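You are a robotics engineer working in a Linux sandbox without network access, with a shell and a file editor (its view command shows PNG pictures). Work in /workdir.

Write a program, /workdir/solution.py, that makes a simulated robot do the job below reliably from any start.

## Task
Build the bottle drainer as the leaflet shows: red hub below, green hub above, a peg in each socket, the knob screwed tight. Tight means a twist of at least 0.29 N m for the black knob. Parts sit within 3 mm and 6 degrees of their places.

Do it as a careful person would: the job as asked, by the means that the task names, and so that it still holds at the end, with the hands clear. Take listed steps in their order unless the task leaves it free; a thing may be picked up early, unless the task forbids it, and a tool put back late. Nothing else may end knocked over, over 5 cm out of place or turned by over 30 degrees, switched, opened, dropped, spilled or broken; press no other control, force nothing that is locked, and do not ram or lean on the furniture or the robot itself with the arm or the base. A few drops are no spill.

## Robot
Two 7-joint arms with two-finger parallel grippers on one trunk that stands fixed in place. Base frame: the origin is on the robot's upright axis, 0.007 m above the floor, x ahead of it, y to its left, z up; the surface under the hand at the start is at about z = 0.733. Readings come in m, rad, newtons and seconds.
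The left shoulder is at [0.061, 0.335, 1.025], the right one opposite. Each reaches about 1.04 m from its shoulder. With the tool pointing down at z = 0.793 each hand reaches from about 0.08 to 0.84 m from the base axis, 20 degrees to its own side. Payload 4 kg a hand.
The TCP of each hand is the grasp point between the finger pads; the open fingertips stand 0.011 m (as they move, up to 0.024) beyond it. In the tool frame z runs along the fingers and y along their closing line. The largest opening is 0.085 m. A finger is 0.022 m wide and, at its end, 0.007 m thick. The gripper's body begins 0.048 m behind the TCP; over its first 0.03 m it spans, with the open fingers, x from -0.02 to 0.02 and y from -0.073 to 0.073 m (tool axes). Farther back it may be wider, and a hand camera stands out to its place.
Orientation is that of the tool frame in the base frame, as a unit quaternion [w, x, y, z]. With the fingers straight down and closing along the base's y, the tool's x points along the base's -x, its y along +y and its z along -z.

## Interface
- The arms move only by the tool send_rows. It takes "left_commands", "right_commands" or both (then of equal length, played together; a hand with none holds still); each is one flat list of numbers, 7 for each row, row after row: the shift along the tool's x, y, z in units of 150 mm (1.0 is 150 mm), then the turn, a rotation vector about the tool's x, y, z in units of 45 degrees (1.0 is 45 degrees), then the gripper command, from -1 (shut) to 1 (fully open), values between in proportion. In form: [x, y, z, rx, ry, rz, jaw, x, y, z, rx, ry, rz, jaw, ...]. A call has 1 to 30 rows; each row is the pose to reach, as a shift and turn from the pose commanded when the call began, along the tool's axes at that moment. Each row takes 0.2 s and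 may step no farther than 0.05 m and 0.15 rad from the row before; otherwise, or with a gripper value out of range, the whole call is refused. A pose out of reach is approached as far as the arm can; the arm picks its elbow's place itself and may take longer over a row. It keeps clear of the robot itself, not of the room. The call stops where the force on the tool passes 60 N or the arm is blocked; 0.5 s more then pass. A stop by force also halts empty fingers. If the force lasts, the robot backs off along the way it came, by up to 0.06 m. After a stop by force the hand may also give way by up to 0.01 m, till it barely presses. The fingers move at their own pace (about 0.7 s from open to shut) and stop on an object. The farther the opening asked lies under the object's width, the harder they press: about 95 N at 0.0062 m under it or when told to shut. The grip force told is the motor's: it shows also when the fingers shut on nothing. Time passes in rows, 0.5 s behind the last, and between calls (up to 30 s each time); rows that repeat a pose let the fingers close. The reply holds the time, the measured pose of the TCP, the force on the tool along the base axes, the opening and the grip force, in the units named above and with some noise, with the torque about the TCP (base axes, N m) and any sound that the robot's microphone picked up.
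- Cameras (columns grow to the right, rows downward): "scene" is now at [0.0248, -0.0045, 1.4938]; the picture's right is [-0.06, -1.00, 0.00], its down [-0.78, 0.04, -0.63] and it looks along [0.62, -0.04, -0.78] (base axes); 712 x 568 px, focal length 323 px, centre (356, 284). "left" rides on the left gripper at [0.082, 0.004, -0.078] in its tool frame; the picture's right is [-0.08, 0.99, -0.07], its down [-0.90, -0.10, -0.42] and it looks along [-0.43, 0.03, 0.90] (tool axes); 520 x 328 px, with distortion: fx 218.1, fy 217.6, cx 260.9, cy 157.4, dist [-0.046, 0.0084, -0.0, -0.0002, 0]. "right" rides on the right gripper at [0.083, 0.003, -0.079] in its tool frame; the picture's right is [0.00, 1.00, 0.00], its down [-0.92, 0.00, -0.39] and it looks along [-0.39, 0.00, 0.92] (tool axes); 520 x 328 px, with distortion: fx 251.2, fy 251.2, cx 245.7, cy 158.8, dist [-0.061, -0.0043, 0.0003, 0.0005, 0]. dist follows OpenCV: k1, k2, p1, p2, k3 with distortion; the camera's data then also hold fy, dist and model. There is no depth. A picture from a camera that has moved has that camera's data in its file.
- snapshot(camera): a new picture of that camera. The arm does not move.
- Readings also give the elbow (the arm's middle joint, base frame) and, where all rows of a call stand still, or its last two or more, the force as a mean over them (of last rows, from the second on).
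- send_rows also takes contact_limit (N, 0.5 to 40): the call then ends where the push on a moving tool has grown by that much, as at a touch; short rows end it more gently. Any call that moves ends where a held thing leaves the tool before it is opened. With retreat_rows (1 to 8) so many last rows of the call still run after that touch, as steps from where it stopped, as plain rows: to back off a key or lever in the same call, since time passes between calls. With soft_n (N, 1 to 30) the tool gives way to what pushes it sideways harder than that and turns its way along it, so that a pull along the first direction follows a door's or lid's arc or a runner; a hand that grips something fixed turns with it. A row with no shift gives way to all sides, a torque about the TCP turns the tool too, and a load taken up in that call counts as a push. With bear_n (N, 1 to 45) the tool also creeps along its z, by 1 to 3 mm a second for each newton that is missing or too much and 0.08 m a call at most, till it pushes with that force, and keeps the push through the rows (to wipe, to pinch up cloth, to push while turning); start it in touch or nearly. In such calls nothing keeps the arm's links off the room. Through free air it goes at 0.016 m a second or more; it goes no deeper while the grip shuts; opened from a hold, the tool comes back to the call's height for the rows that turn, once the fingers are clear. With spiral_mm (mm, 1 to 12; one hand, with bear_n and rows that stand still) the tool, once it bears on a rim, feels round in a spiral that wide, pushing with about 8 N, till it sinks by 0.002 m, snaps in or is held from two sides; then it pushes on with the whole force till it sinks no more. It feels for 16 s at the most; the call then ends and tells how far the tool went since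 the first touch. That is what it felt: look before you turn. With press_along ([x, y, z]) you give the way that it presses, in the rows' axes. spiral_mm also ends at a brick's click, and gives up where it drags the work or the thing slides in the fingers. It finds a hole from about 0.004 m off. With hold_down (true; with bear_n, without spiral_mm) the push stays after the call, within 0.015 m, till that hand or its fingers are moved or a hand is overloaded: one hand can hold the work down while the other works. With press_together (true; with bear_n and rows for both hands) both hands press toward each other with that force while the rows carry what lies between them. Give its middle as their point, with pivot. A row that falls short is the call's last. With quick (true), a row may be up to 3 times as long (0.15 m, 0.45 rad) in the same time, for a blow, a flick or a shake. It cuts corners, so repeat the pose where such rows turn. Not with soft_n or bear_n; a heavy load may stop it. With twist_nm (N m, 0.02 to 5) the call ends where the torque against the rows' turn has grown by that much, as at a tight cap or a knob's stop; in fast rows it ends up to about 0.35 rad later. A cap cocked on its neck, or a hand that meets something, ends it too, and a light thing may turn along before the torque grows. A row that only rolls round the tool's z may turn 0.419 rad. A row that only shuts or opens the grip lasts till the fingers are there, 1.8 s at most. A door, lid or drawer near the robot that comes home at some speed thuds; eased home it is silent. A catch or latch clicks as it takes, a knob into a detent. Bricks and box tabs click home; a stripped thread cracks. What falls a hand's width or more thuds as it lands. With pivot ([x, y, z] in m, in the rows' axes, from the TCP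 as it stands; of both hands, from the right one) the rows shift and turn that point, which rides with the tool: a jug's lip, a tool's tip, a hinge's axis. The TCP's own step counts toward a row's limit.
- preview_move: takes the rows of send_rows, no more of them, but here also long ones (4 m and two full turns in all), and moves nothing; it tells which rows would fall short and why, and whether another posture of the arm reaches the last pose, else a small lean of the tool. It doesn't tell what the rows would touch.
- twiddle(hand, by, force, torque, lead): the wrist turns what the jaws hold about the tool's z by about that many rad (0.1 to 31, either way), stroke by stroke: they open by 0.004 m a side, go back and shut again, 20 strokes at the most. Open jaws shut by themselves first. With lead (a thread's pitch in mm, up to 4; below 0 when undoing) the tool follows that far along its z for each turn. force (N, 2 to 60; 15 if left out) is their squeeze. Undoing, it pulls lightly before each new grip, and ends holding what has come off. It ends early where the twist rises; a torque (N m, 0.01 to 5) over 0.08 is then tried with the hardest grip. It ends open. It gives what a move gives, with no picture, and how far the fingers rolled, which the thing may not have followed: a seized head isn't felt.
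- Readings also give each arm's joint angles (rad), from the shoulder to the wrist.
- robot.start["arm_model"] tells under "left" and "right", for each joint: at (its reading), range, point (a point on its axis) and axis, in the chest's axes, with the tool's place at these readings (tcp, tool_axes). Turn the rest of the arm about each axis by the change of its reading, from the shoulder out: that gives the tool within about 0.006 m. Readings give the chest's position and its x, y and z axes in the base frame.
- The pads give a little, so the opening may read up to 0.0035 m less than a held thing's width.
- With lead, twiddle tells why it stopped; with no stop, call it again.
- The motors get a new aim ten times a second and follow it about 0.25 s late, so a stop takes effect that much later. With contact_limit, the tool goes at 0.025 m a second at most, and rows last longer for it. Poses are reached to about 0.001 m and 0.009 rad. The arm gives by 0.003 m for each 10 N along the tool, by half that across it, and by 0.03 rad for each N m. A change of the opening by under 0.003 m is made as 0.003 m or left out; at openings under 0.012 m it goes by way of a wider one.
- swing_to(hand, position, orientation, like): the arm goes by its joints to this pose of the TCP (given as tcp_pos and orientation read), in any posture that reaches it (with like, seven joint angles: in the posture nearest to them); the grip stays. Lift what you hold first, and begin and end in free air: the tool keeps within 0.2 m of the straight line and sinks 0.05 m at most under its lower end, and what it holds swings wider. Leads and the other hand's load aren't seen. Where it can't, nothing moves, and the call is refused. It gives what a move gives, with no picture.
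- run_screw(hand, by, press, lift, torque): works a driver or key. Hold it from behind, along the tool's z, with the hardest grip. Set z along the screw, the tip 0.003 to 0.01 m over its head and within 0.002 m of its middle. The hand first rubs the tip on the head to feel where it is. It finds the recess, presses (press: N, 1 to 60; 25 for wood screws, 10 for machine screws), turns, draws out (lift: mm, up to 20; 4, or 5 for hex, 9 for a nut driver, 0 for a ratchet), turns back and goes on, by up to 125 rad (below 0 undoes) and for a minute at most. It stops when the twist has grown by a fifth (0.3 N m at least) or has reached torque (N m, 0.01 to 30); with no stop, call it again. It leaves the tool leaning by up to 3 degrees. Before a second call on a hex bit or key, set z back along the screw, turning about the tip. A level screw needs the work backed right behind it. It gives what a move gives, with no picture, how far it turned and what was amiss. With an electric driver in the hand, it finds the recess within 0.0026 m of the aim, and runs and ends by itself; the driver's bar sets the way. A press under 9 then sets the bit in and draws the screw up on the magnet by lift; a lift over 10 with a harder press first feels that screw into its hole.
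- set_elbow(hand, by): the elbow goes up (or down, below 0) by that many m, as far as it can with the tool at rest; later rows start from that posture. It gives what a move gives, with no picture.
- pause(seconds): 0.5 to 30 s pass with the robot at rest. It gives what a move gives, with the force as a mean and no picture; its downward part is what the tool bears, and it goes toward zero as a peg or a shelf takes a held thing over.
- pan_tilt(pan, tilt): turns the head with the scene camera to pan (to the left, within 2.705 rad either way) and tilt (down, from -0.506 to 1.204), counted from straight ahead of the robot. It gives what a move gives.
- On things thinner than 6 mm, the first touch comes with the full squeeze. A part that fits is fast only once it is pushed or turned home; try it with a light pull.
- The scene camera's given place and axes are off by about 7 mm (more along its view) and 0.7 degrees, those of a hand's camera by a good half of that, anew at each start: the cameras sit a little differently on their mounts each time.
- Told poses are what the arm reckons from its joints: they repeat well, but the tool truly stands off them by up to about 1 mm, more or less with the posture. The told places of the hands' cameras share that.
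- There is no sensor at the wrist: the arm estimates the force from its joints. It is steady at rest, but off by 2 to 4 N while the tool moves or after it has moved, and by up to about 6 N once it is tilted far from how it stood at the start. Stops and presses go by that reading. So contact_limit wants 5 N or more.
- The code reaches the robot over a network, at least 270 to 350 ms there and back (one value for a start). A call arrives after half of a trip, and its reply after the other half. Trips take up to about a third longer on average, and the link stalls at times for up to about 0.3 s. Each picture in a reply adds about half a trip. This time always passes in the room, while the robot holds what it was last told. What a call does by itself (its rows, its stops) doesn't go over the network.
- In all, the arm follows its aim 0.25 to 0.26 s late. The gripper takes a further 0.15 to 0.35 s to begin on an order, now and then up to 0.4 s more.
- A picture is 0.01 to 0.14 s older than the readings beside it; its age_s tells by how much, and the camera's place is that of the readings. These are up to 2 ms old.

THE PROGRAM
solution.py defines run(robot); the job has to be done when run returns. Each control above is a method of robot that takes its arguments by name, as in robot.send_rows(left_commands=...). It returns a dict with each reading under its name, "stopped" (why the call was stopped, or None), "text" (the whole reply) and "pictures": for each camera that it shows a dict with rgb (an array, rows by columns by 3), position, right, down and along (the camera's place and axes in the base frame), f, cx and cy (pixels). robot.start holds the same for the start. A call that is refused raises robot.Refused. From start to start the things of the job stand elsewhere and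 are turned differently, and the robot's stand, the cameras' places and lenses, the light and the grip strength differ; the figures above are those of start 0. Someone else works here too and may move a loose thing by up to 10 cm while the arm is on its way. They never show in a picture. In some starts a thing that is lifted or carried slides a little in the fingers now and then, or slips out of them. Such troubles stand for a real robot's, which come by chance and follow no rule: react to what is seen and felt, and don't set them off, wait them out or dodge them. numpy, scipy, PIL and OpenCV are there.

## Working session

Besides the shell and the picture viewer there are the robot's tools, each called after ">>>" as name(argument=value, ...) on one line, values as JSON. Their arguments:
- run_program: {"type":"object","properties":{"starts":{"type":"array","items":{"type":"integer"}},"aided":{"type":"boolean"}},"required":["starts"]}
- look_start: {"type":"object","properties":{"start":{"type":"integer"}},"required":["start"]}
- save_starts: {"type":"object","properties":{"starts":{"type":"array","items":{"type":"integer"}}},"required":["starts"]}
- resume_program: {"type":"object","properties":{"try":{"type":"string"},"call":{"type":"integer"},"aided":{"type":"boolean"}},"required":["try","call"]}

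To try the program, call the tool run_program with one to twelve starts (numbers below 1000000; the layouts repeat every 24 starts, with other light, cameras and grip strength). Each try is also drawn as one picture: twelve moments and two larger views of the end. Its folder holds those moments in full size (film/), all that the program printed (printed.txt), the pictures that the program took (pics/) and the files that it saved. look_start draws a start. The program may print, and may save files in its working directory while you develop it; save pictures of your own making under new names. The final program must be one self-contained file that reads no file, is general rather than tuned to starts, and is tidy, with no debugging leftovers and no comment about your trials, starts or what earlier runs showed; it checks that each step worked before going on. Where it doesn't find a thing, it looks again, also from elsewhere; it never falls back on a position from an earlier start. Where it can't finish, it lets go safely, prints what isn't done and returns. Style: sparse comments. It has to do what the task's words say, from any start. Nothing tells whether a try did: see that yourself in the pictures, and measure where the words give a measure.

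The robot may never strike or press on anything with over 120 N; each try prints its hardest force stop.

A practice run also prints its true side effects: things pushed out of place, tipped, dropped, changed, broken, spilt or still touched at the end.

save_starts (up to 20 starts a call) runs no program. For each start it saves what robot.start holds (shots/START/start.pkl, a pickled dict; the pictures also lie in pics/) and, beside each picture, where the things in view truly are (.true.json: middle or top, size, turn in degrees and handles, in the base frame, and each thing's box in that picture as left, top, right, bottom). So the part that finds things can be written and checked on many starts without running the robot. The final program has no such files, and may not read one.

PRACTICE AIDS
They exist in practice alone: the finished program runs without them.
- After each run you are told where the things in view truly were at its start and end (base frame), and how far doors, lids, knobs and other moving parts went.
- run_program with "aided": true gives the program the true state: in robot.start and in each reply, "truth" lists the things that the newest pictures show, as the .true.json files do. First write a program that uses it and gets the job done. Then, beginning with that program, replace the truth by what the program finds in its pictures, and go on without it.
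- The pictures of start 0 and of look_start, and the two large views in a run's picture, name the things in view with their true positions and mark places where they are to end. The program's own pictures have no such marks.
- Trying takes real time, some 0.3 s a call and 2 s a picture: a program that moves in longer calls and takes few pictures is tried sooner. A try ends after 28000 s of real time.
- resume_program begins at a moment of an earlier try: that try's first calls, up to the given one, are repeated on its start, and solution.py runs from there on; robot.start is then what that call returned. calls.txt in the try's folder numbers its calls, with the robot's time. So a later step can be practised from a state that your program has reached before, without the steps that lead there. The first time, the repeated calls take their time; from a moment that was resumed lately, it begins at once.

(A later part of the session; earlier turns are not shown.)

>>> run_program(starts=[312,313,314,315,316,317,318,319,320,321,322,323], aided=false)

```text
start 312: the program ran to its end; ended at 1091 s after 561 calls; force stops 0; side effects: none; picture: runs/032_start312/film.png
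truly, at the start (base frame, m): drainer base middle [0.585, -0.01, 0.84], turned -24.0 degrees; white peg middle [0.623, 0.249, 0.805], turned -14.0 degrees; white peg middle [0.667, 0.224, 0.805], turned -27.0 degrees; white peg middle [0.711, 0.198, 0.805], turned -54.0 degrees; white peg middle [0.599, 0.207, 0.805], turned -73.0 degrees; white peg middle [0.643, 0.181, 0.805], turned 96.0 degrees; white peg middle [0.687, 0.156, 0.805], turned 144.0 degrees; red hub middle [0.512, 0.261, 0.776], turned 116.0 degrees; white peg middle [0.656, -0.185, 0.805], turned 107.0 degrees; white peg middle [0.699, -0.213, 0.805], turned 166.0 degrees; white peg middle [0.741, -0.24, 0.805], turned 108.0 degrees; white peg middle [0.63, -0.226, 0.805], turned 69.0 degrees; white peg middle [0.672, -0.254, 0.805], turned -112.0 degrees; white peg middle [0.715, -0.281, 0.805], turned -170.0 degrees; green hub middle [0.413, -0.284, 0.776], turned -129.0 degrees; black knob middle [0.68, -0.413, 0.75], turned 158.0 degrees
truly, at the end (base frame, m): drainer base middle [0.586, -0.015, 0.84], turned -28.0 degrees; white peg middle [0.586, 0.057, 0.827], turned -25.0 degrees; white peg middle [0.658, -0.012, 0.913], turned -13.0 degrees; white peg middle [0.548, 0.046, 0.913], turned -73.0 degrees; white peg middle [0.648, 0.022, 0.827], turned -86.0 degrees; white peg middle [0.525, -0.051, 0.827], turned 73.0 degrees; white peg middle [0.515, -0.017, 0.913], turned 83.0 degrees; red hub middle [0.587, -0.015, 0.807], turned -150.0 degrees; white peg middle [0.587, -0.086, 0.827], turned 106.0 degrees; white peg middle [0.62, 0.049, 0.913], turned 178.0 degrees; white peg middle [0.625, -0.075, 0.913], turned 107.0 degrees; white peg middle [0.525, 0.021, 0.827], turned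 96.0 degrees; white peg middle [0.553, -0.078, 0.913], turned -103.0 degrees; white peg middle [0.649, -0.05, 0.827], turned 166.0 degrees; green hub middle [0.587, -0.014, 0.893], turned 32.0 degrees; black knob middle [0.586, -0.015, 0.953], turned -66.0 degrees
The drainer is built and the knob is tight.

start 313: the program ran to its end; ended at 1080 s after 539 calls; force stops 0; side effects: none; picture: runs/032_start313/film.png
truly, at the start (base frame, m): drainer base middle [0.681, -0.007, 0.839], turned -45.0 degrees; white peg middle [0.566, 0.249, 0.804], turned 18.0 degrees; white peg middle [0.617, 0.245, 0.804], turned -72.0 degrees; white peg middle [0.668, 0.242, 0.804], turned -10.0 degrees; white peg middle [0.563, 0.2, 0.804], turned 89.0 degrees; white peg middle [0.614, 0.197, 0.804], turned 154.0 degrees; white peg middle [0.665, 0.194, 0.804], turned 93.0 degrees; red hub middle [0.459, 0.239, 0.775], turned -115.0 degrees; white peg middle [0.597, -0.221, 0.804], turned -53.0 degrees; white peg middle [0.648, -0.219, 0.804], turned -14.0 degrees; white peg middle [0.698, -0.216, 0.804], turned 75.0 degrees; white peg middle [0.599, -0.27, 0.804], turned -80.0 degrees; white peg middle [0.65, -0.268, 0.804], turned 22.0 degrees; white peg middle [0.701, -0.265, 0.804], turned -92.0 degrees; green hub middle [0.456, -0.083, 0.775], turned 173.0 degrees; black knob middle [0.602, -0.343, 0.749], turned -84.0 degrees
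truly, at the end (base frame, m): drainer base middle [0.682, -0.007, 0.839], turned -44.0 degrees; white peg middle [0.734, -0.056, 0.826], turned -2.0 degrees; white peg middle [0.614, -0.027, 0.826], turned -100.0 degrees; white peg middle [0.729, 0.047, 0.912], turned 7.0 degrees; white peg middle [0.752, 0.013, 0.826], turned -26.0 degrees; white peg middle [0.7, 0.063, 0.826], turned 158.0 degrees; white peg middle [0.612, 0.006, 0.912], turned 53.0 degrees; red hub middle [0.683, -0.007, 0.806], turned 136.0 degrees; white peg middle [0.631, 0.043, 0.826], turned -24.0 degrees; white peg middle [0.753, -0.021, 0.912], turned 31.0 degrees; white peg middle [0.659, 0.06, 0.913], turned 102.0 degrees; white peg middle [0.666, -0.076, 0.826], turned -119.0 degrees; white peg middle [0.706, -0.075, 0.912], turned 11.0 degrees; white peg middle [0.636, -0.061, 0.912], turned -89.0 degrees; green hub middle [0.682, -0.007, 0.892], turned -161.0 degrees; black knob middle [0.682, -0.007, 0.953], turned 7.0 degrees
The drainer is built and the knob is tight.

start 314: the program ran to its end; ended at 1122 s after 545 calls; force stops 0; side effects: none; picture: runs/032_start314/film.png
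truly, at the start (base frame, m): drainer base middle [0.587, -0.029, 0.83], turned 71.0 degrees; white peg middle [0.551, 0.216, 0.797], turned 86.0 degrees; white peg middle [0.598, 0.219, 0.797], turned 110.0 degrees; white peg middle [0.645, 0.222, 0.797], turned 163.0 degrees; white peg middle [0.554, 0.171, 0.797], turned -139.0 degrees; white peg middle [0.601, 0.174, 0.797], turned -144.0 degrees; white peg middle [0.648, 0.177, 0.797], turned 113.0 degrees; red hub middle [0.368, -0.067, 0.771], turned 15.0 degrees; white peg middle [0.523, -0.202, 0.797], turned -154.0 degrees; white peg middle [0.569, -0.208, 0.797], turned 167.0 degrees; white peg middle [0.616, -0.213, 0.797], turned -6.0 degrees; white peg middle [0.517, -0.247, 0.797], turned 72.0 degrees; white peg middle [0.564, -0.252, 0.797], turned 40.0 degrees; white peg middle [0.611, -0.258, 0.797], turned -147.0 degrees; green hub middle [0.396, 0.241, 0.771], turned 79.0 degrees; black knob middle [0.545, -0.328, 0.747], turned 55.0 degrees
truly, at the end (base frame, m): drainer base middle [0.587, -0.028, 0.83], turned 71.0 degrees; white peg middle [0.653, -0.015, 0.818], turned 93.0 degrees; white peg middle [0.523, -0.042, 0.818], turned 68.0 degrees; white peg middle [0.608, 0.034, 0.818], turned 170.0 degrees; white peg middle [0.632, -0.078, 0.818], turned -164.0 degrees; white peg middle [0.65, -0.05, 0.898], turned -157.0 degrees; white peg middle [0.638, 0.015, 0.898], turned 105.0 degrees; red hub middle [0.588, -0.028, 0.799], turned 72.0 degrees; white peg middle [0.575, 0.037, 0.898], turned -143.0 degrees; white peg middle [0.537, -0.071, 0.898], turned 157.0 degrees; white peg middle [0.567, -0.091, 0.818], turned 8.0 degrees; white peg middle [0.525, -0.006, 0.898], turned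 79.0 degrees; white peg middle [0.6, -0.093, 0.898], turned 85.0 degrees; white peg middle [0.544, 0.021, 0.818], turned -130.0 degrees; green hub middle [0.587, -0.028, 0.879], turned 71.0 degrees; black knob middle [0.587, -0.028, 0.935], turned -40.0 degrees
truly, parts that move: green mailer right front ear turns from 90 (shut) to 0 (open) degrees: -0 at the start, -0 to -0 on the way, -0 at the end; green mailer front wall turns from 90 (shut) to 0 (open) degrees: 0 at the start, 0 to 0 on the way, 0 at the end
The drainer is built and the knob is tight.

start 315: the program ran to its end; ended at 949 s after 474 calls; force stops 0; side effects: none; picture: runs/032_start315/film.png
truly, at the start (base frame, m): drainer base middle [0.659, -0.1, 0.846], turned -99.0 degrees; white peg middle [0.663, 0.197, 0.812], turned -135.0 degrees; white peg middle [0.704, 0.172, 0.812], turned -42.0 degrees; white peg middle [0.746, 0.147, 0.812], turned -121.0 degrees; white peg middle [0.639, 0.157, 0.812], turned -96.0 degrees; white peg middle [0.681, 0.132, 0.812], turned 13.0 degrees; white peg middle [0.722, 0.108, 0.812], turned 26.0 degrees; red hub middle [0.502, -0.329, 0.785], turned 25.0 degrees; white peg middle [0.646, -0.311, 0.812], turned 114.0 degrees; white peg middle [0.694, -0.313, 0.812], turned -170.0 degrees; white peg middle [0.742, -0.316, 0.812], turned 42.0 degrees; white peg middle [0.643, -0.357, 0.812], turned -159.0 degrees; white peg middle [0.691, -0.36, 0.812], turned 48.0 degrees; white peg middle [0.739, -0.363, 0.812], turned 93.0 degrees; green hub middle [0.491, 0.03, 0.785], turned -71.0 degrees; black knob middle [0.477, -0.453, 0.761], turned -102.0 degrees
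truly, at the end (base frame, m): drainer base middle [0.66, -0.1, 0.846], turned -99.0 degrees; white peg middle [0.712, -0.144, 0.833], turned -139.0 degrees; white peg middle [0.727, -0.11, 0.915], turned -52.0 degrees; white peg middle [0.703, -0.047, 0.915], turned -114.0 degrees; white peg middle [0.724, -0.077, 0.833], turned -118.0 degrees; white peg middle [0.672, -0.033, 0.833], turned 64.0 degrees; white peg middle [0.596, -0.122, 0.833], turned 34.0 degrees; red hub middle [0.66, -0.1, 0.814], turned 19.0 degrees; white peg middle [0.608, -0.055, 0.833], turned 154.0 degrees; white peg middle [0.684, -0.163, 0.915], turned -167.0 degrees; white peg middle [0.617, -0.152, 0.916], turned 80.0 degrees; white peg middle [0.647, -0.167, 0.833], turned -143.0 degrees; white peg middle [0.593, -0.089, 0.915], turned 73.0 degrees; white peg middle [0.636, -0.036, 0.915], turned 126.0 degrees; green hub middle [0.66, -0.1, 0.896], turned -99.0 degrees; black knob middle [0.66, -0.1, 0.954], turned 130.0 degrees
The drainer is built and the knob is tight.

start 316: the program ran to its end; ended at 1079 s after 545 calls; force stops 0; side effects: none; picture: runs/032_start316/film.png
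truly, at the start (base frame, m): drainer base middle [0.544, 0.008, 0.849], turned 63.0 degrees; white peg middle [0.445, 0.251, 0.814], turned -127.0 degrees; white peg middle [0.495, 0.249, 0.814], turned 17.0 degrees; white peg middle [0.545, 0.248, 0.814], turned -149.0 degrees; white peg middle [0.443, 0.203, 0.814], turned 15.0 degrees; white peg middle [0.493, 0.201, 0.814], turned 174.0 degrees; white peg middle [0.543, 0.2, 0.814], turned 75.0 degrees; red hub middle [0.328, 0.085, 0.786], turned -22.0 degrees; white peg middle [0.559, -0.171, 0.814], turned 50.0 degrees; white peg middle [0.608, -0.165, 0.814], turned 144.0 degrees; white peg middle [0.658, -0.159, 0.814], turned -47.0 degrees; white peg middle [0.565, -0.219, 0.814], turned 68.0 degrees; white peg middle [0.614, -0.213, 0.814], turned 89.0 degrees; white peg middle [0.664, -0.207, 0.814], turned -75.0 degrees; green hub middle [0.419, -0.199, 0.786], turned -107.0 degrees; black knob middle [0.623, -0.371, 0.76], turned 175.0 degrees
truly, at the end (base frame, m): drainer base middle [0.544, 0.008, 0.849], turned 63.0 degrees; white peg middle [0.615, 0.012, 0.836], turned -95.0 degrees; white peg middle [0.603, 0.047, 0.921], turned 26.0 degrees; white peg middle [0.506, 0.068, 0.836], turned -155.0 degrees; white peg middle [0.576, 0.072, 0.836], turned -1.0 degrees; white peg middle [0.607, -0.024, 0.921], turned 111.0 degrees; white peg middle [0.474, 0.004, 0.836], turned 66.0 degrees; red hub middle [0.544, 0.008, 0.816], turned -57.0 degrees; white peg middle [0.512, -0.055, 0.836], turned -74.0 degrees; white peg middle [0.54, 0.079, 0.921], turned 157.0 degrees; white peg middle [0.547, -0.062, 0.921], turned -18.0 degrees; white peg middle [0.583, -0.051, 0.836], turned 174.0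 degrees; white peg middle [0.48, 0.04, 0.921], turned 95.0 degrees; white peg middle [0.484, -0.031, 0.921], turned -65.0 degrees; green hub middle [0.543, 0.008, 0.901], turned -117.0 degrees; black knob middle [0.544, 0.008, 0.961], turned -125.0 degrees
The drainer is built and the knob is tight.

start 317: the program ran to its end; ended at 1082 s after 581 calls; force stops 0; side effects: none; picture: runs/032_start317/film.png
truly, at the start (base frame, m): drainer base middle [0.417, 0.183, 0.834], turned 94.0 degrees; white peg middle [0.586, 0.407, 0.8], turned 101.0 degrees; white peg middle [0.632, 0.424, 0.8], turned 68.0 degrees; white peg middle [0.678, 0.442, 0.8], turned -154.0 degrees; white peg middle [0.603, 0.363, 0.8], turned 169.0 degrees; white peg middle [0.649, 0.381, 0.8], turned -56.0 degrees; white peg middle [0.694, 0.398, 0.8], turned 156.0 degrees; red hub middle [0.404, 0.462, 0.772], turned -75.0 degrees; white peg middle [0.569, -0.003, 0.8], turned -22.0 degrees; white peg middle [0.618, -0.001, 0.8], turned -91.0 degrees; white peg middle [0.667, 0.001, 0.8], turned -36.0 degrees; white peg middle [0.571, -0.05, 0.8], turned -102.0 degrees; white peg middle [0.62, -0.048, 0.8], turned -55.0 degrees; white peg middle [0.669, -0.046, 0.8], turned 131.0 degrees; green hub middle [0.597, -0.166, 0.772], turned 41.0 degrees; black knob middle [0.455, -0.155, 0.747], turned -150.0 degrees
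truly, at the end (base frame, m): drainer base middle [0.417, 0.183, 0.834], turned 95.0 degrees; white peg middle [0.479, 0.153, 0.821], turned 72.0 degrees; white peg middle [0.445, 0.246, 0.904], turned 50.0 degrees; white peg middle [0.388, 0.12, 0.904], turned 147.0 degrees; white peg middle [0.36, 0.145, 0.821], turned 132.0 degrees; white peg middle [0.412, 0.252, 0.821], turned -27.0 degrees; white peg middle [0.377, 0.239, 0.904], turned -153.0 degrees; red hub middle [0.417, 0.183, 0.801], turned -146.0 degrees; white peg middle [0.422, 0.115, 0.821], turned -22.0 degrees; white peg middle [0.486, 0.19, 0.904], turned -93.0 degrees; white peg middle [0.457, 0.127, 0.904], turned -12.0 degrees; white peg middle [0.474, 0.222, 0.821], turned -82.0 degrees; white peg middle [0.355, 0.214, 0.821], turned -90.0 degrees; white peg middle [0.348, 0.177, 0.904], turned -110.0 degrees; green hub middle [0.417, 0.183, 0.884], turned 96.0 degrees; black knob middle [0.417, 0.183, 0.943], turned -123.0 degrees
truly, parts that move: green mailer right inner wall turns from 90 (shut) to 0 (open) degrees: 0 at the start, 0 to 0 on the way, 0 at the end; green mailer right wall top turns from 90 (shut) to 0 (open) degrees: 0 at the start, 0 to 0 on the way, 0 at the end; green mailer right front ear turns from 90 (shut) to 0 (open) degrees: -0 at the start, -0 to -0 on the way, -0 at the end; green mailer right outer wall turns from 90 (shut) to 0 (open) degrees: 0 at the start, 0 to 0 on the way, 0 at the end; green mailer right back ear turns from 90 (shut) to 0 (open) degrees: 0 at the start, 0 to 0 on the way, 0 at the end; green mailer front wall turns from 90 (shut) to 0 (open) degrees: 0 at the start, 0 to 0 on the way, 0 at the end
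The drainer is built and the knob is tight.

start 318: the program ran to its end; ended at 998 s after 510 calls; force stops 0; side effects: none; picture: runs/032_start318/film.png
truly, at the start (base frame, m): drainer base middle [0.541, -0.138, 0.844], turned -90.0 degrees; white peg middle [0.645, 0.033, 0.81], turned 100.0 degrees; white peg middle [0.694, 0.028, 0.81], turned 178.0 degrees; white peg middle [0.743, 0.023, 0.81], turned -166.0 degrees; white peg middle [0.64, -0.014, 0.81], turned 85.0 degrees; white peg middle [0.689, -0.019, 0.81], turned -130.0 degrees; white peg middle [0.738, -0.024, 0.81], turned -159.0 degrees; red hub middle [0.448, -0.371, 0.782], turned -43.0 degrees; white peg middle [0.585, -0.356, 0.81], turned 55.0 degrees; white peg middle [0.633, -0.369, 0.81], turned 102.0 degrees; white peg middle [0.68, -0.381, 0.81], turned -134.0 degrees; white peg middle [0.573, -0.402, 0.81], turned -27.0 degrees; white peg middle [0.621, -0.414, 0.81], turned 78.0 degrees; white peg middle [0.668, -0.427, 0.81], turned -174.0 degrees; green hub middle [0.456, 0.036, 0.782], turned -125.0 degrees; black knob middle [0.374, -0.469, 0.757], turned 90.0 degrees
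truly, at the end (base frame, m): drainer base middle [0.541, -0.138, 0.844], turned -90.0 degrees; white peg middle [0.602, -0.105, 0.831], turned 166.0 degrees; white peg middle [0.48, -0.172, 0.831], turned -167.0 degrees; white peg middle [0.575, -0.078, 0.915], turned -161.0 degrees; white peg middle [0.6, -0.175, 0.831], turned 107.0 degrees; white peg middle [0.481, -0.103, 0.831], turned 164.0 degrees; white peg middle [0.611, -0.138, 0.915], turned 165.0 degrees; red hub middle [0.541, -0.139, 0.812], turned -151.0 degrees; white peg middle [0.542, -0.069, 0.831], turned 104.0 degrees; white peg middle [0.506, -0.079, 0.915], turned 104.0 degrees; white peg middle [0.472, -0.139, 0.915], turned -43.0 degrees; white peg middle [0.539, -0.208, 0.832], turned -43.0 degrees; white peg middle [0.577, -0.198, 0.915], turned 105.0 degrees; white peg middle [0.507, -0.199, 0.915], turned 177.0 degrees; green hub middle [0.541, -0.138, 0.895], turned -149.0 degrees; black knob middle [0.541, -0.138, 0.954], turned -135.0 degrees
The drainer is built and the knob is tight.

start 319: the program ran to its end; ended at 964 s after 501 calls; force stops 0; side effects: none; picture: runs/032_start319/film.png
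truly, at the start (base frame, m): drainer base middle [0.462, -0.152, 0.853], turned -171.0 degrees; white peg middle [0.61, 0.069, 0.818], turned 43.0 degrees; white peg middle [0.659, 0.056, 0.818], turned 73.0 degrees; white peg middle [0.707, 0.043, 0.818], turned -74.0 degrees; white peg middle [0.598, 0.022, 0.818], turned 80.0 degrees; white peg middle [0.646, 0.009, 0.818], turned -41.0 degrees; white peg middle [0.695, -0.004, 0.818], turned -19.0 degrees; red hub middle [0.431, 0.088, 0.79], turned -66.0 degrees; white peg middle [0.503, -0.387, 0.818], turned -101.0 degrees; white peg middle [0.55, -0.368, 0.818], turned -82.0 degrees; white peg middle [0.596, -0.348, 0.818], turned 142.0 degrees; white peg middle [0.522, -0.431, 0.818], turned 119.0 degrees; white peg middle [0.568, -0.412, 0.818], turned -91.0 degrees; white peg middle [0.615, -0.393, 0.818], turned -2.0 degrees; green hub middle [0.354, -0.403, 0.79], turned -127.0 degrees; black knob middle [0.512, -0.548, 0.764], turned -176.0 degrees
truly, at the end (base frame, m): drainer base middle [0.462, -0.152, 0.853], turned -168.0 degrees; white peg middle [0.393, -0.17, 0.84], turned -49.0 degrees; white peg middle [0.444, -0.082, 0.925], turned 119.0 degrees; white peg middle [0.479, -0.22, 0.925], turned -125.0 degrees; white peg middle [0.48, -0.083, 0.84], turned 60.0 degrees; white peg middle [0.513, -0.102, 0.925], turned -54.0 degrees; white peg middle [0.411, -0.201, 0.925], turned 86.0 degrees; red hub middle [0.462, -0.151, 0.82], turned -45.0 degrees; white peg middle [0.53, -0.171, 0.925], turned -31.0 degrees; white peg middle [0.411, -0.101, 0.84], turned -30.0 degrees; white peg middle [0.53, -0.133, 0.84], turned -122.0 degrees; white peg middle [0.394, -0.132, 0.925], turned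 179.0 degrees; white peg middle [0.443, -0.22, 0.84], turned -86.0 degrees; white peg middle [0.512, -0.201, 0.84], turned 37.0 degrees; green hub middle [0.462, -0.151, 0.905], turned -106.0 degrees; black knob middle [0.462, -0.152, 0.965], turned 18.0 degrees
truly, parts that move: green mailer front wall turns from 90 (shut) to 0 (open) degrees: 0 at the start, 0 to 0 on the way, 0 at the end
The drainer is built and the knob is tight.

start 320: the program ran to its end; ended at 894 s after 465 calls; force stops 0; side effects: none; picture: runs/032_start320/film.png
truly, at the start (base frame, m): drainer base middle [0.598, -0.155, 0.853], turned -91.0 degrees; white peg middle [0.601, 0.098, 0.819], turned -126.0 degrees; white peg middle [0.645, 0.077, 0.819], turned -148.0 degrees; white peg middle [0.689, 0.055, 0.819], turned 86.0 degrees; white peg middle [0.58, 0.056, 0.819], turned -24.0 degrees; white peg middle [0.624, 0.034, 0.819], turned -10.0 degrees; white peg middle [0.668, 0.013, 0.819], turned -24.0 degrees; red hub middle [0.378, -0.327, 0.791], turned -149.0 degrees; white peg middle [0.497, -0.352, 0.819], turned -94.0 degrees; white peg middle [0.544, -0.366, 0.819], turned 162.0 degrees; white peg middle [0.591, -0.38, 0.819], turned -129.0 degrees; white peg middle [0.484, -0.397, 0.819], turned 110.0 degrees; white peg middle [0.531, -0.411, 0.819], turned -63.0 degrees; white peg middle [0.578, -0.425, 0.819], turned 3.0 degrees; green hub middle [0.393, -0.154, 0.791], turned -177.0 degrees; black knob middle [0.486, -0.488, 0.766], turned 52.0 degrees
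truly, at the end (base frame, m): drainer base middle [0.598, -0.155, 0.853], turned -90.0 degrees; white peg middle [0.659, -0.188, 0.84], turned -71.0 degrees; white peg middle [0.668, -0.155, 0.924], turned -117.0 degrees; white peg middle [0.634, -0.095, 0.924], turned 124.0 degrees; white peg middle [0.658, -0.118, 0.84], turned -67.0 degrees; white peg middle [0.597, -0.085, 0.84], turned 25.0 degrees; white peg middle [0.633, -0.215, 0.924], turned -45.0 degrees; red hub middle [0.598, -0.155, 0.821], turned -89.0 degrees; white peg middle [0.564, -0.094, 0.924], turned -92.0 degrees; white peg middle [0.563, -0.214, 0.924], turned 158.0 degrees; white peg middle [0.539, -0.191, 0.84], turned -106.0 degrees; white peg middle [0.529, -0.154, 0.924], turned 137.0 degrees; white peg middle [0.6, -0.224, 0.84], turned -41.0 degrees; white peg middle [0.538, -0.121, 0.84], turned 53.0 degrees; green hub middle [0.598, -0.154, 0.904], turned -150.0 degrees; black knob middle [0.598, -0.155, 0.962], turned 4.0 degrees
The drainer is built and the knob is tight.

start 321: the program ran to its end; ended at 1137 s after 576 calls; force stops 0; side effects: none; picture: runs/032_start321/film.png
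truly, at the start (base frame, m): drainer base middle [0.47, -0.026, 0.847], turned -160.0 degrees; white peg middle [0.555, 0.192, 0.813], turned 93.0 degrees; white peg middle [0.597, 0.215, 0.813], turned 3.0 degrees; white peg middle [0.64, 0.238, 0.813], turned 136.0 degrees; white peg middle [0.576, 0.152, 0.813], turned -118.0 degrees; white peg middle [0.619, 0.174, 0.813], turned 44.0 degrees; white peg middle [0.662, 0.197, 0.813], turned 42.0 degrees; red hub middle [0.362, -0.274, 0.786], turned -40.0 degrees; white peg middle [0.5, -0.315, 0.813], turned 78.0 degrees; white peg middle [0.546, -0.302, 0.813], turned 107.0 degrees; white peg middle [0.593, -0.29, 0.813], turned 105.0 degrees; white peg middle [0.512, -0.36, 0.813], turned 41.0 degrees; white peg middle [0.559, -0.347, 0.813], turned 90.0 degrees; white peg middle [0.605, -0.334, 0.813], turned -102.0 degrees; green hub middle [0.387, 0.225, 0.786], turned -26.0 degrees; black knob middle [0.64, -0.428, 0.762], turned 169.0 degrees
truly, at the end (base frame, m): drainer base middle [0.469, -0.025, 0.847], turned -158.0 degrees; white peg middle [0.511, 0.029, 0.917], turned 94.0 degrees; white peg middle [0.479, 0.042, 0.835], turned 18.0 degrees; white peg middle [0.533, 0.0, 0.835], turned 159.0 degrees; white peg middle [0.444, 0.038, 0.917], turned -110.0 degrees; white peg middle [0.402, -0.015, 0.917], turned 7.0 degrees; white peg middle [0.406, -0.05, 0.835], turned -42.0 degrees; red hub middle [0.469, -0.025, 0.815], turned -158.0 degrees; white peg middle [0.523, -0.067, 0.835], turned 99.0 degrees; white peg middle [0.427, -0.079, 0.917], turned 134.0 degrees; white peg middle [0.495, -0.088, 0.917], turned 154.0 degrees; white peg middle [0.416, 0.017, 0.835], turned 126.0 degrees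; white peg middle [0.459, -0.093, 0.835], turned 124.0 degrees; white peg middle [0.537, -0.034, 0.917], turned -124.0 degrees; green hub middle [0.469, -0.025, 0.897], turned -38.0 degrees; black knob middle [0.469, -0.025, 0.955], turned -115.0 degrees
truly, parts that move: green mailer right front ear turns from 90 (shut) to 0 (open) degrees: -0 at the start, -0 to -0 on the way, -0 at the end; green mailer front wall turns from 90 (shut) to 0 (open) degrees: 0 at the start, 0 to 0 on the way, 0 at the end; green mailer right outer wall turns from 90 (shut) to 0 (open) degrees: 0 at the start, 0 to 0 on the way, 0 at the end
The drainer is built and the knob is tight.

start 322: the program ran to its end; ended at 1158 s after 617 calls; force stops 0; side effects: none; picture: runs/032_start322/film.png
truly, at the start (base frame, m): drainer base middle [0.66, 0.093, 0.845], turned -19.0 degrees; white peg middle [0.613, 0.301, 0.811], turned -142.0 degrees; white peg middle [0.655, 0.325, 0.811], turned -78.0 degrees; white peg middle [0.698, 0.35, 0.811], turned -112.0 degrees; white peg middle [0.636, 0.26, 0.811], turned 19.0 degrees; white peg middle [0.679, 0.285, 0.811], turned -23.0 degrees; white peg middle [0.721, 0.309, 0.811], turned 53.0 degrees; red hub middle [0.535, -0.278, 0.783], turned 11.0 degrees; white peg middle [0.6, -0.147, 0.811], turned 38.0 degrees; white peg middle [0.646, -0.128, 0.811], turned -145.0 degrees; white peg middle [0.691, -0.108, 0.811], turned -82.0 degrees; white peg middle [0.619, -0.19, 0.811], turned 40.0 degrees; white peg middle [0.664, -0.171, 0.811], turned 41.0 degrees; white peg middle [0.709, -0.152, 0.811], turned 27.0 degrees; green hub middle [0.476, 0.117, 0.783], turned 160.0 degrees; black knob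 middle [0.847, -0.209, 0.759], turned 14.0 degrees
truly, at the end (base frame, m): drainer base middle [0.659, 0.097, 0.845], turned -23.0 degrees; white peg middle [0.652, 0.166, 0.832], turned -148.0 degrees; white peg middle [0.69, 0.159, 0.915], turned -74.0 degrees; white peg middle [0.621, 0.155, 0.915], turned -138.0 degrees; white peg middle [0.602, 0.057, 0.832], turned -10.0 degrees; white peg middle [0.628, 0.036, 0.915], turned -35.0 degrees; white peg middle [0.59, 0.093, 0.915], turned 18.0 degrees; red hub middle [0.659, 0.097, 0.813], turned 96.0 degrees; white peg middle [0.721, 0.069, 0.832], turned 92.0 degrees; white peg middle [0.665, 0.028, 0.832], turned 177.0 degrees; white peg middle [0.596, 0.126, 0.832], turned 113.0 degrees; white peg middle [0.715, 0.137, 0.832], turned 51.0 degrees; white peg middle [0.728, 0.101, 0.915], turned 18.0 degrees; white peg middle [0.697, 0.039, 0.915], turned 7.0 degrees; green hub middle [0.659, 0.097, 0.896], turned 153.0 degrees; black knob middle [0.659, 0.097, 0.954], turned -179.0 degrees
truly, parts that move: green mailer right front ear turns from 90 (shut) to 0 (open) degrees: -0 at the start, -0 to -0 on the way, -0 at the end; green mailer front wall turns from 90 (shut) to 0 (open) degrees: 0 at the start, 0 to 0 on the way, 0 at the end
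The drainer is built and the knob is tight.

start 323: the program ran to its end; ended at 967 s after 498 calls; force stops 0; side effects: none; picture: runs/032_start323/film.png
truly, at the start (base frame, m): drainer base middle [0.666, -0.011, 0.847], turned 0.0 degrees; white peg middle [0.599, 0.222, 0.814], turned -58.0 degrees; white peg middle [0.64, 0.199, 0.814], turned 180.0 degrees; white peg middle [0.68, 0.176, 0.814], turned -78.0 degrees; white peg middle [0.577, 0.184, 0.814], turned -77.0 degrees; white peg middle [0.617, 0.16, 0.814], turned -164.0 degrees; white peg middle [0.657, 0.137, 0.814], turned -52.0 degrees; red hub middle [0.487, -0.135, 0.788], turned -56.0 degrees; white peg middle [0.637, -0.181, 0.814], turned 61.0 degrees; white peg middle [0.683, -0.185, 0.814], turned 13.0 degrees; white peg middle [0.729, -0.189, 0.814], turned -71.0 degrees; white peg middle [0.633, -0.225, 0.814], turned 162.0 degrees; white peg middle [0.679, -0.229, 0.814], turned -49.0 degrees; white peg middle [0.725, -0.233, 0.814], turned -61.0 degrees; green hub middle [0.475, 0.264, 0.788], turned 110.0 degrees; black knob middle [0.808, -0.222, 0.765], turned 69.0 degrees
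truly, at the end (base frame, m): drainer base middle [0.667, -0.012, 0.847], turned 0.0 degrees; white peg middle [0.724, 0.019, 0.913], turned -14.0 degrees; white peg middle [0.609, -0.043, 0.914], turned 161.0 degrees; white peg middle [0.668, 0.053, 0.914], turned -125.0 degrees; white peg middle [0.722, -0.046, 0.913], turned -74.0 degrees; white peg middle [0.665, -0.077, 0.913], turned 131.0 degrees; white peg middle [0.611, 0.022, 0.913], turned -95.0 degrees; red hub middle [0.667, -0.011, 0.816], turned 0.0 degrees; white peg middle [0.699, 0.045, 0.835], turned 103.0 degrees; white peg middle [0.7, -0.068, 0.835], turned 38.0 degrees; white peg middle [0.634, -0.068, 0.835], turned -38.0 degrees; white peg middle [0.732, -0.011, 0.835], turned 98.0 degrees; white peg middle [0.602, -0.011, 0.835], turned -116.0 degrees; white peg middle [0.634, 0.045, 0.835], turned -17.0 degrees; green hub middle [0.667, -0.012, 0.895], turned 58.0 degrees; black knob middle [0.667, -0.012, 0.95], turned 54.0 degrees
The drainer is built and the knob is tight.
```

```bash
cd /workdir && md5sum solution.py && ls runs | tail -30 && grep -c pause runs/03[12]_*/calls.txt; for f in runs/03[12]_*/printed.txt; do echo "== $f"; cat $f; done; wc -l solution.py; grep -n "open(\|truth\|imwrite\|pickle\|#" solution.py | head -40
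```

```text
4c3ad060fe2d061f9ff7ecb8a4cc1217  solution.py
030_start180
030_start181
030_start184
030_start185
030_start186
030_start187
031_start300
031_start301
031_start302
031_start303
031_start304
031_start305
031_start306
031_start307
031_start308
031_start309
031_start310
031_start311
032_start312
032_start313
032_start314
032_start315
032_start316
032_start317
032_start318
032_start319
032_start320
032_start321
032_start322
032_start323
runs/031_start300/calls.txt:0
runs/031_start301/calls.txt:0
runs/031_start302/calls.txt:0
runs/031_start303/calls.txt:0
runs/031_start304/calls.txt:0
runs/031_start305/calls.txt:0
runs/031_start306/calls.txt:0
runs/031_start307/calls.txt:0
runs/031_start308/calls.txt:0
runs/031_start309/calls.txt:0
runs/031_start310/calls.txt:0
runs/031_start311/calls.txt:0
runs/032_start312/calls.txt:0
runs/032_start313/calls.txt:0
runs/032_start314/calls.txt:0
runs/032_start315/calls.txt:0
runs/032_start316/calls.txt:0
runs/032_start317/calls.txt:0
runs/032_start318/calls.txt:0
runs/032_start319/calls.txt:0
runs/032_start320/calls.txt:0
runs/032_start321/calls.txt:0
runs/032_start322/calls.txt:0
runs/032_start323/calls.txt:0
== runs/031_start300/printed.txt
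The drainer is built and the knob is tight.
== runs/031_start301/printed.txt
The drainer is built and the knob is tight.
== runs/031_start302/printed.txt
The drainer is built and the knob is tight.
== runs/031_start303/printed.txt
The drainer is built and the knob is tight.
== runs/031_start304/printed.txt
The drainer is built and the knob is tight.
== runs/031_start305/printed.txt
The drainer is built and the knob is tight.
== runs/031_start306/printed.txt
The drainer is built and the knob is tight.
== runs/031_start307/printed.txt
The drainer is built and the knob is tight.
== runs/031_start308/printed.txt
The drainer is built and the knob is tight.
== runs/031_start309/printed.txt
The drainer is built and the knob is tight.
== runs/031_start310/printed.txt
The drainer is built and the knob is tight.
== runs/031_start311/printed.txt
The drainer is built and the knob is tight.
== runs/032_start312/printed.txt
The drainer is built and the knob is tight.
== runs/032_start313/printed.txt
The drainer is built and the knob is tight.
== runs/032_start314/printed.txt
The drainer is built and the knob is tight.
== runs/032_start315/printed.txt
The drainer is built and the knob is tight.
== runs/032_start316/printed.txt
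The drainer is built and the knob is tight.
== runs/032_start317/printed.txt
The drainer is built and the knob is tight.
== runs/032_start318/printed.txt
The drainer is built and the knob is tight.
== runs/032_start319/printed.txt
The drainer is built and the knob is tight.
== runs/032_start320/printed.txt
The drainer is built and the knob is tight.
== runs/032_start321/printed.txt
The drainer is built and the knob is tight.
== runs/032_start322/printed.txt
The drainer is built and the knob is tight.
== runs/032_start323/printed.txt
The drainer is built and the knob is tight.
2112 solution.py
20:# ---------------------------------------------------------------- geometry
153:# ---------------------------------------------------------------- the parts, at nominal size
164:SCALES = 0.92, 0.97, 1.02  # first guesses at the parts' size
165:GRAZE = 0.003  # how much closer than to other things the fingers may come to a surface that parts lie on
401:# ---------------------------------------------------------------- pictures and edge fitting
678:# ---------------------------------------------------------------- finding things
683:# how freely a fit may shift and turn a thing
690:# colour, height at which it shows, radius of the patch, radius of its surroundings
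841:        doubt = 0.08 * (thing.shape is PEG)  # many a straight edge looks like one
943:# ---------------------------------------------------------------- reach and clearance
1234:# ---------------------------------------------------------------- moving the arms
1374:# ---------------------------------------------------------------- keeping track of the table
1562:        blurred = whole.shape is KNOB  # its rounded rim may shine
1654:# ---------------------------------------------------------------- the job
1923:        down = unit(0.22 * unit((arm.shoulder - centre) * [1, 1, 0]) - UP)  # a pressing arm gives outward
```

```bash
cd /workdir && for d in runs/03[12]_*; do echo "$d calls=$(wc -l < $d/calls.txt) last=$(tail -1 $d/calls.txt)"; done; head -20 runs/031_start300/calls.txt; cat runs/03[12]_*/calls.txt | awk '{$1="";print}' | sed 's/[0-9.]\+//g' | sort | uniq -c | sort -rn | head; ls runs/031_start300; grep -l pause runs/*/calls.txt; grep -n "pause\|left the tool\|class .*Exception\|class Slipped\|Slipped" solution.py
```

```text
runs/031_start300 calls=531 last=531 1059.9 s send_rows
runs/031_start301 calls=585 last=585 1164.4 s send_rows
runs/031_start302 calls=556 last=556 1097.4 s send_rows
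runs/031_start303 calls=577 last=577 1151.2 s send_rows
runs/031_start304 calls=515 last=515 1002.9 s send_rows
runs/031_start305 calls=595 last=595 1127.5 s send_rows
runs/031_start306 calls=511 last=511 1016.0 s send_rows
runs/031_start307 calls=476 last=476 906.6 s send_rows
runs/031_start308 calls=549 last=549 1097.5 s send_rows
runs/031_start309 calls=535 last=535 1061.4 s send_rows
runs/031_start310 calls=513 last=513 1044.8 s send_rows
runs/031_start311 calls=470 last=470 912.0 s send_rows
runs/032_start312 calls=561 last=561 1091.3 s send_rows
runs/032_start313 calls=539 last=539 1080.2 s send_rows
runs/032_start314 calls=545 last=545 1121.8 s send_rows
runs/032_start315 calls=474 last=474 948.6 s send_rows
runs/032_start316 calls=545 last=545 1079.2 s send_rows
runs/032_start317 calls=581 last=581 1082.1 s send_rows
runs/032_start318 calls=510 last=510 997.9 s send_rows
runs/032_start319 calls=501 last=501 963.8 s send_rows
runs/032_start320 calls=465 last=465 894.0 s send_rows
runs/032_start321 calls=576 last=576 1137.3 s send_rows
runs/032_start322 calls=617 last=617 1157.5 s send_rows
runs/032_start323 calls=498 last=498 966.8 s send_rows
1 0.3 s preview_move
2 4.8 s send_rows
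3 13.1 s swing_to
4 13.5 s preview_move
5 18.9 s send_rows
6 19.3 s snapshot
7 20.4 s preview_move
8 24.2 s send_rows
9 24.6 s snapshot
10 25.1 s preview_move
11 29.7 s send_rows
12 30.0 s snapshot
13 30.5 s preview_move
14 36.1 s send_rows
15 36.5 s snapshot
16 37.1 s preview_move
17 41.8 s send_rows
18 42.1 s snapshot
19 42.6 s preview_move
20 47.4 s send_rows
   8359   s send_rows
   2990   s snapshot
   1471   s preview_move
      5   s swing_to
calls.txt
film
film.png
pics
printed.txt
solution.py
runs/016_start100/calls.txt
runs/020_start120/calls.txt
runs/020_start121/calls.txt
runs/022_start128/calls.txt
runs/027_start182/calls.txt
runs/029_start207/calls.txt
runs/030_start181/calls.txt
1236:class Snag(Exception):
1327:            if "left the tool" in str(reply["stopped"]):
1328:                self.link.move("pause", seconds=1.0)
```

```bash
cd /workdir && sed -n 1234,1373p solution.py
```

```text
# ---------------------------------------------------------------- moving the arms

class Snag(Exception):
    """A step didn't work out."""


def thin(poses, count):
    """At most count of the poses, the last among them."""
    return poses[::-1][::-(-len(poses) // count)][::-1]


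class Link:
    """The robot with its newest readings and its cameras."""

    def __init__(self, robot):
        self.robot, self.readings = robot, robot.start
        self.cameras = {name: Camera(robot.start, name) for name in ("scene", *HANDS)}

    def move(self, control, **arguments):
        try:
            self.readings = getattr(self.robot, control)(**arguments)
        except self.robot.Refused as refusal:
            raise Snag(f"the robot refused a move: {refusal}") from None
        return self.readings

    def look(self, name):
        return View(self.cameras[name], self.robot.snapshot(camera=name)["pictures"][name], self.readings)


class Arm:
    """aim is the pose last commanded, from which rows count; held is a thing in the tool frame."""

    def __init__(self, link, hand):
        self.link, self.hand, self.camera = link, hand, link.cameras[hand]
        self.shoulder = shoulder_of(link.readings, hand)
        self.aim, self.opening, self.held = self.pose, WIDE_OPEN, None

    def reading(self, name):
        return np.array(self.link.readings[f"{self.hand}_{name}"])

    @property
    def pose(self):
        return tool_pose(self.link.readings, self.hand)

    @property
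    def home(self):
        """A pose off to the arm's own side, out of the scene camera's way."""
        azimuth = 1.1 * np.sign(self.shoulder[1])
        roll = azimuth + np.pi - np.clip(sum(self.wrist), -1.8, 1.8)
        return self.shoulder + 0.49 * heading(azimuth) + 0.06 * UP, attitude(np.zeros(3), roll)

    @property
    def load(self):
        return self.held.placed(*self.pose)

    @property
    def has_dropped(self):
        return self.held is not None and self.reading("width") < 0.006

    @property
    def wrist(self):
        """Swing and spin of the wrist, as they would be with the elbow in its usual place."""
        joints = self.reading("joint angles") * JOINT_SIGNS[self.hand]
        swing = wrap(Posture(self.shoulder, *self.pose).swing + np.pi * (joints[5] < 0))
        return swing, joints[4] + joints[6] - swing

    @property
    def spheres(self):
        spheres = hand_spheres(min(float(self.reading("width")), WIDE_OPEN))
        return spheres if self.held is None else np.vstack([spheres, thing_spheres(self.held)])

    def rows(self, P, R):
        p, frame = self.aim
        turns = rotvec(frame.T @ R)
        for last, turn in zip(turns, turns[1:]):
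            if norm(turn - 2 * np.pi * unit(turn) - last) < norm(turn - last):
                turn -= 2 * np.pi * unit(turn)
        jaw = np.full(len(P), np.clip(2 * self.opening / WIDE_OPEN - 1, -1, 1))
        rows = np.column_stack([(P - p) @ frame / 0.15, turns / rad(45), jaw])
        return {self.hand + "_commands": rows.ravel().tolist()}

    def can_follow(self, poses, onward=()):
        P, R = map(np.array, zip(*thin(poses, 30 - len(onward)), *onward))
        try:
            reply = self.link.robot.preview_move(**self.rows(P, R))
        except self.link.robot.Refused:
            return False
        return not any("fall short" in key for key in reply)

    def follow(self, P, R, **options):
        """Plays the poses; tells whether they ran to their end."""
        for part in np.array_split(np.arange(len(P)), -(-len(P) // 30)):
            reply = self.link.move("send_rows", **self.rows(P[part], R[part]), **options)
            if "left the tool" in str(reply["stopped"]):
                self.link.move("pause", seconds=1.0)
            (p, frame), last = self.pose, part[-1]
            lag, twist = p - P[last], rotvec(frame @ R[last].T)
            if self.has_dropped:
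                self.aim = p, frame
                raise Snag(f"the {self.held.name} has slipped from the fingers")
            if reply["stopped"] or any("out of reach" in key for key in reply):
                self.aim = p, frame
                return False
            share = 1.0 if "bear_n" in options or norm(lag) > 0.01 or norm(twist) > 0.04 else 0.25
            self.aim = P[last] + share * lag, rot(share * twist) @ R[last]
        return True

    def straight(self, p, R=None, step=0.03, exact=False, **options):
        """A straight move; an exact one makes up for how far the tool now stands off its aim."""
        (start, frame), (origin, measured) = self.aim, self.pose if exact else self.aim
        shift, turn = p - origin, np.zeros(3) if R is None else rotvec(R @ measured.T)
        shares = np.linspace(0, 1, int(max(norm(shift) / step, norm(turn) / 0.12)) + 2)[1:, None]
        return self.follow(start + shares * shift, rot(shares * turn) @ frame, **options)

    def bearing(self, force, direction):
        """The options that make the next move push along a direction."""
        return {"bear_n": force, "press_along": (direction @ self.aim[1]).tolist()}

    def ease_off(self, direction):
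        """Takes back most of a push, so that the arm doesn't spring forward once the jaws open."""
        p, R = self.aim
        self.follow(np.array([p] * 7), np.array([R] * 7), **self.bearing(6, direction))

    def back_off(self):
        self.straight(self.aim[0] - STAND_OFF * self.aim[1][:, 2], step=0.015)

    def set_jaws(self, opening):
        if opening != self.opening:
            self.opening = opening
            self.straight(self.aim[0])

    def swing(self, p, R):
        """Goes there by the joints, into the usual posture."""
        x, y, z, w = Rotation.from_matrix(R).as_quat().tolist()
        like = Posture(self.shoulder, p, R).joints(self.hand).tolist()
        with suppress(Snag):
            self.link.move("swing_to", hand=self.hand, position=p.tolist(), orientation=[w, x, y, z], like=like)
            self.aim = self.pose
```

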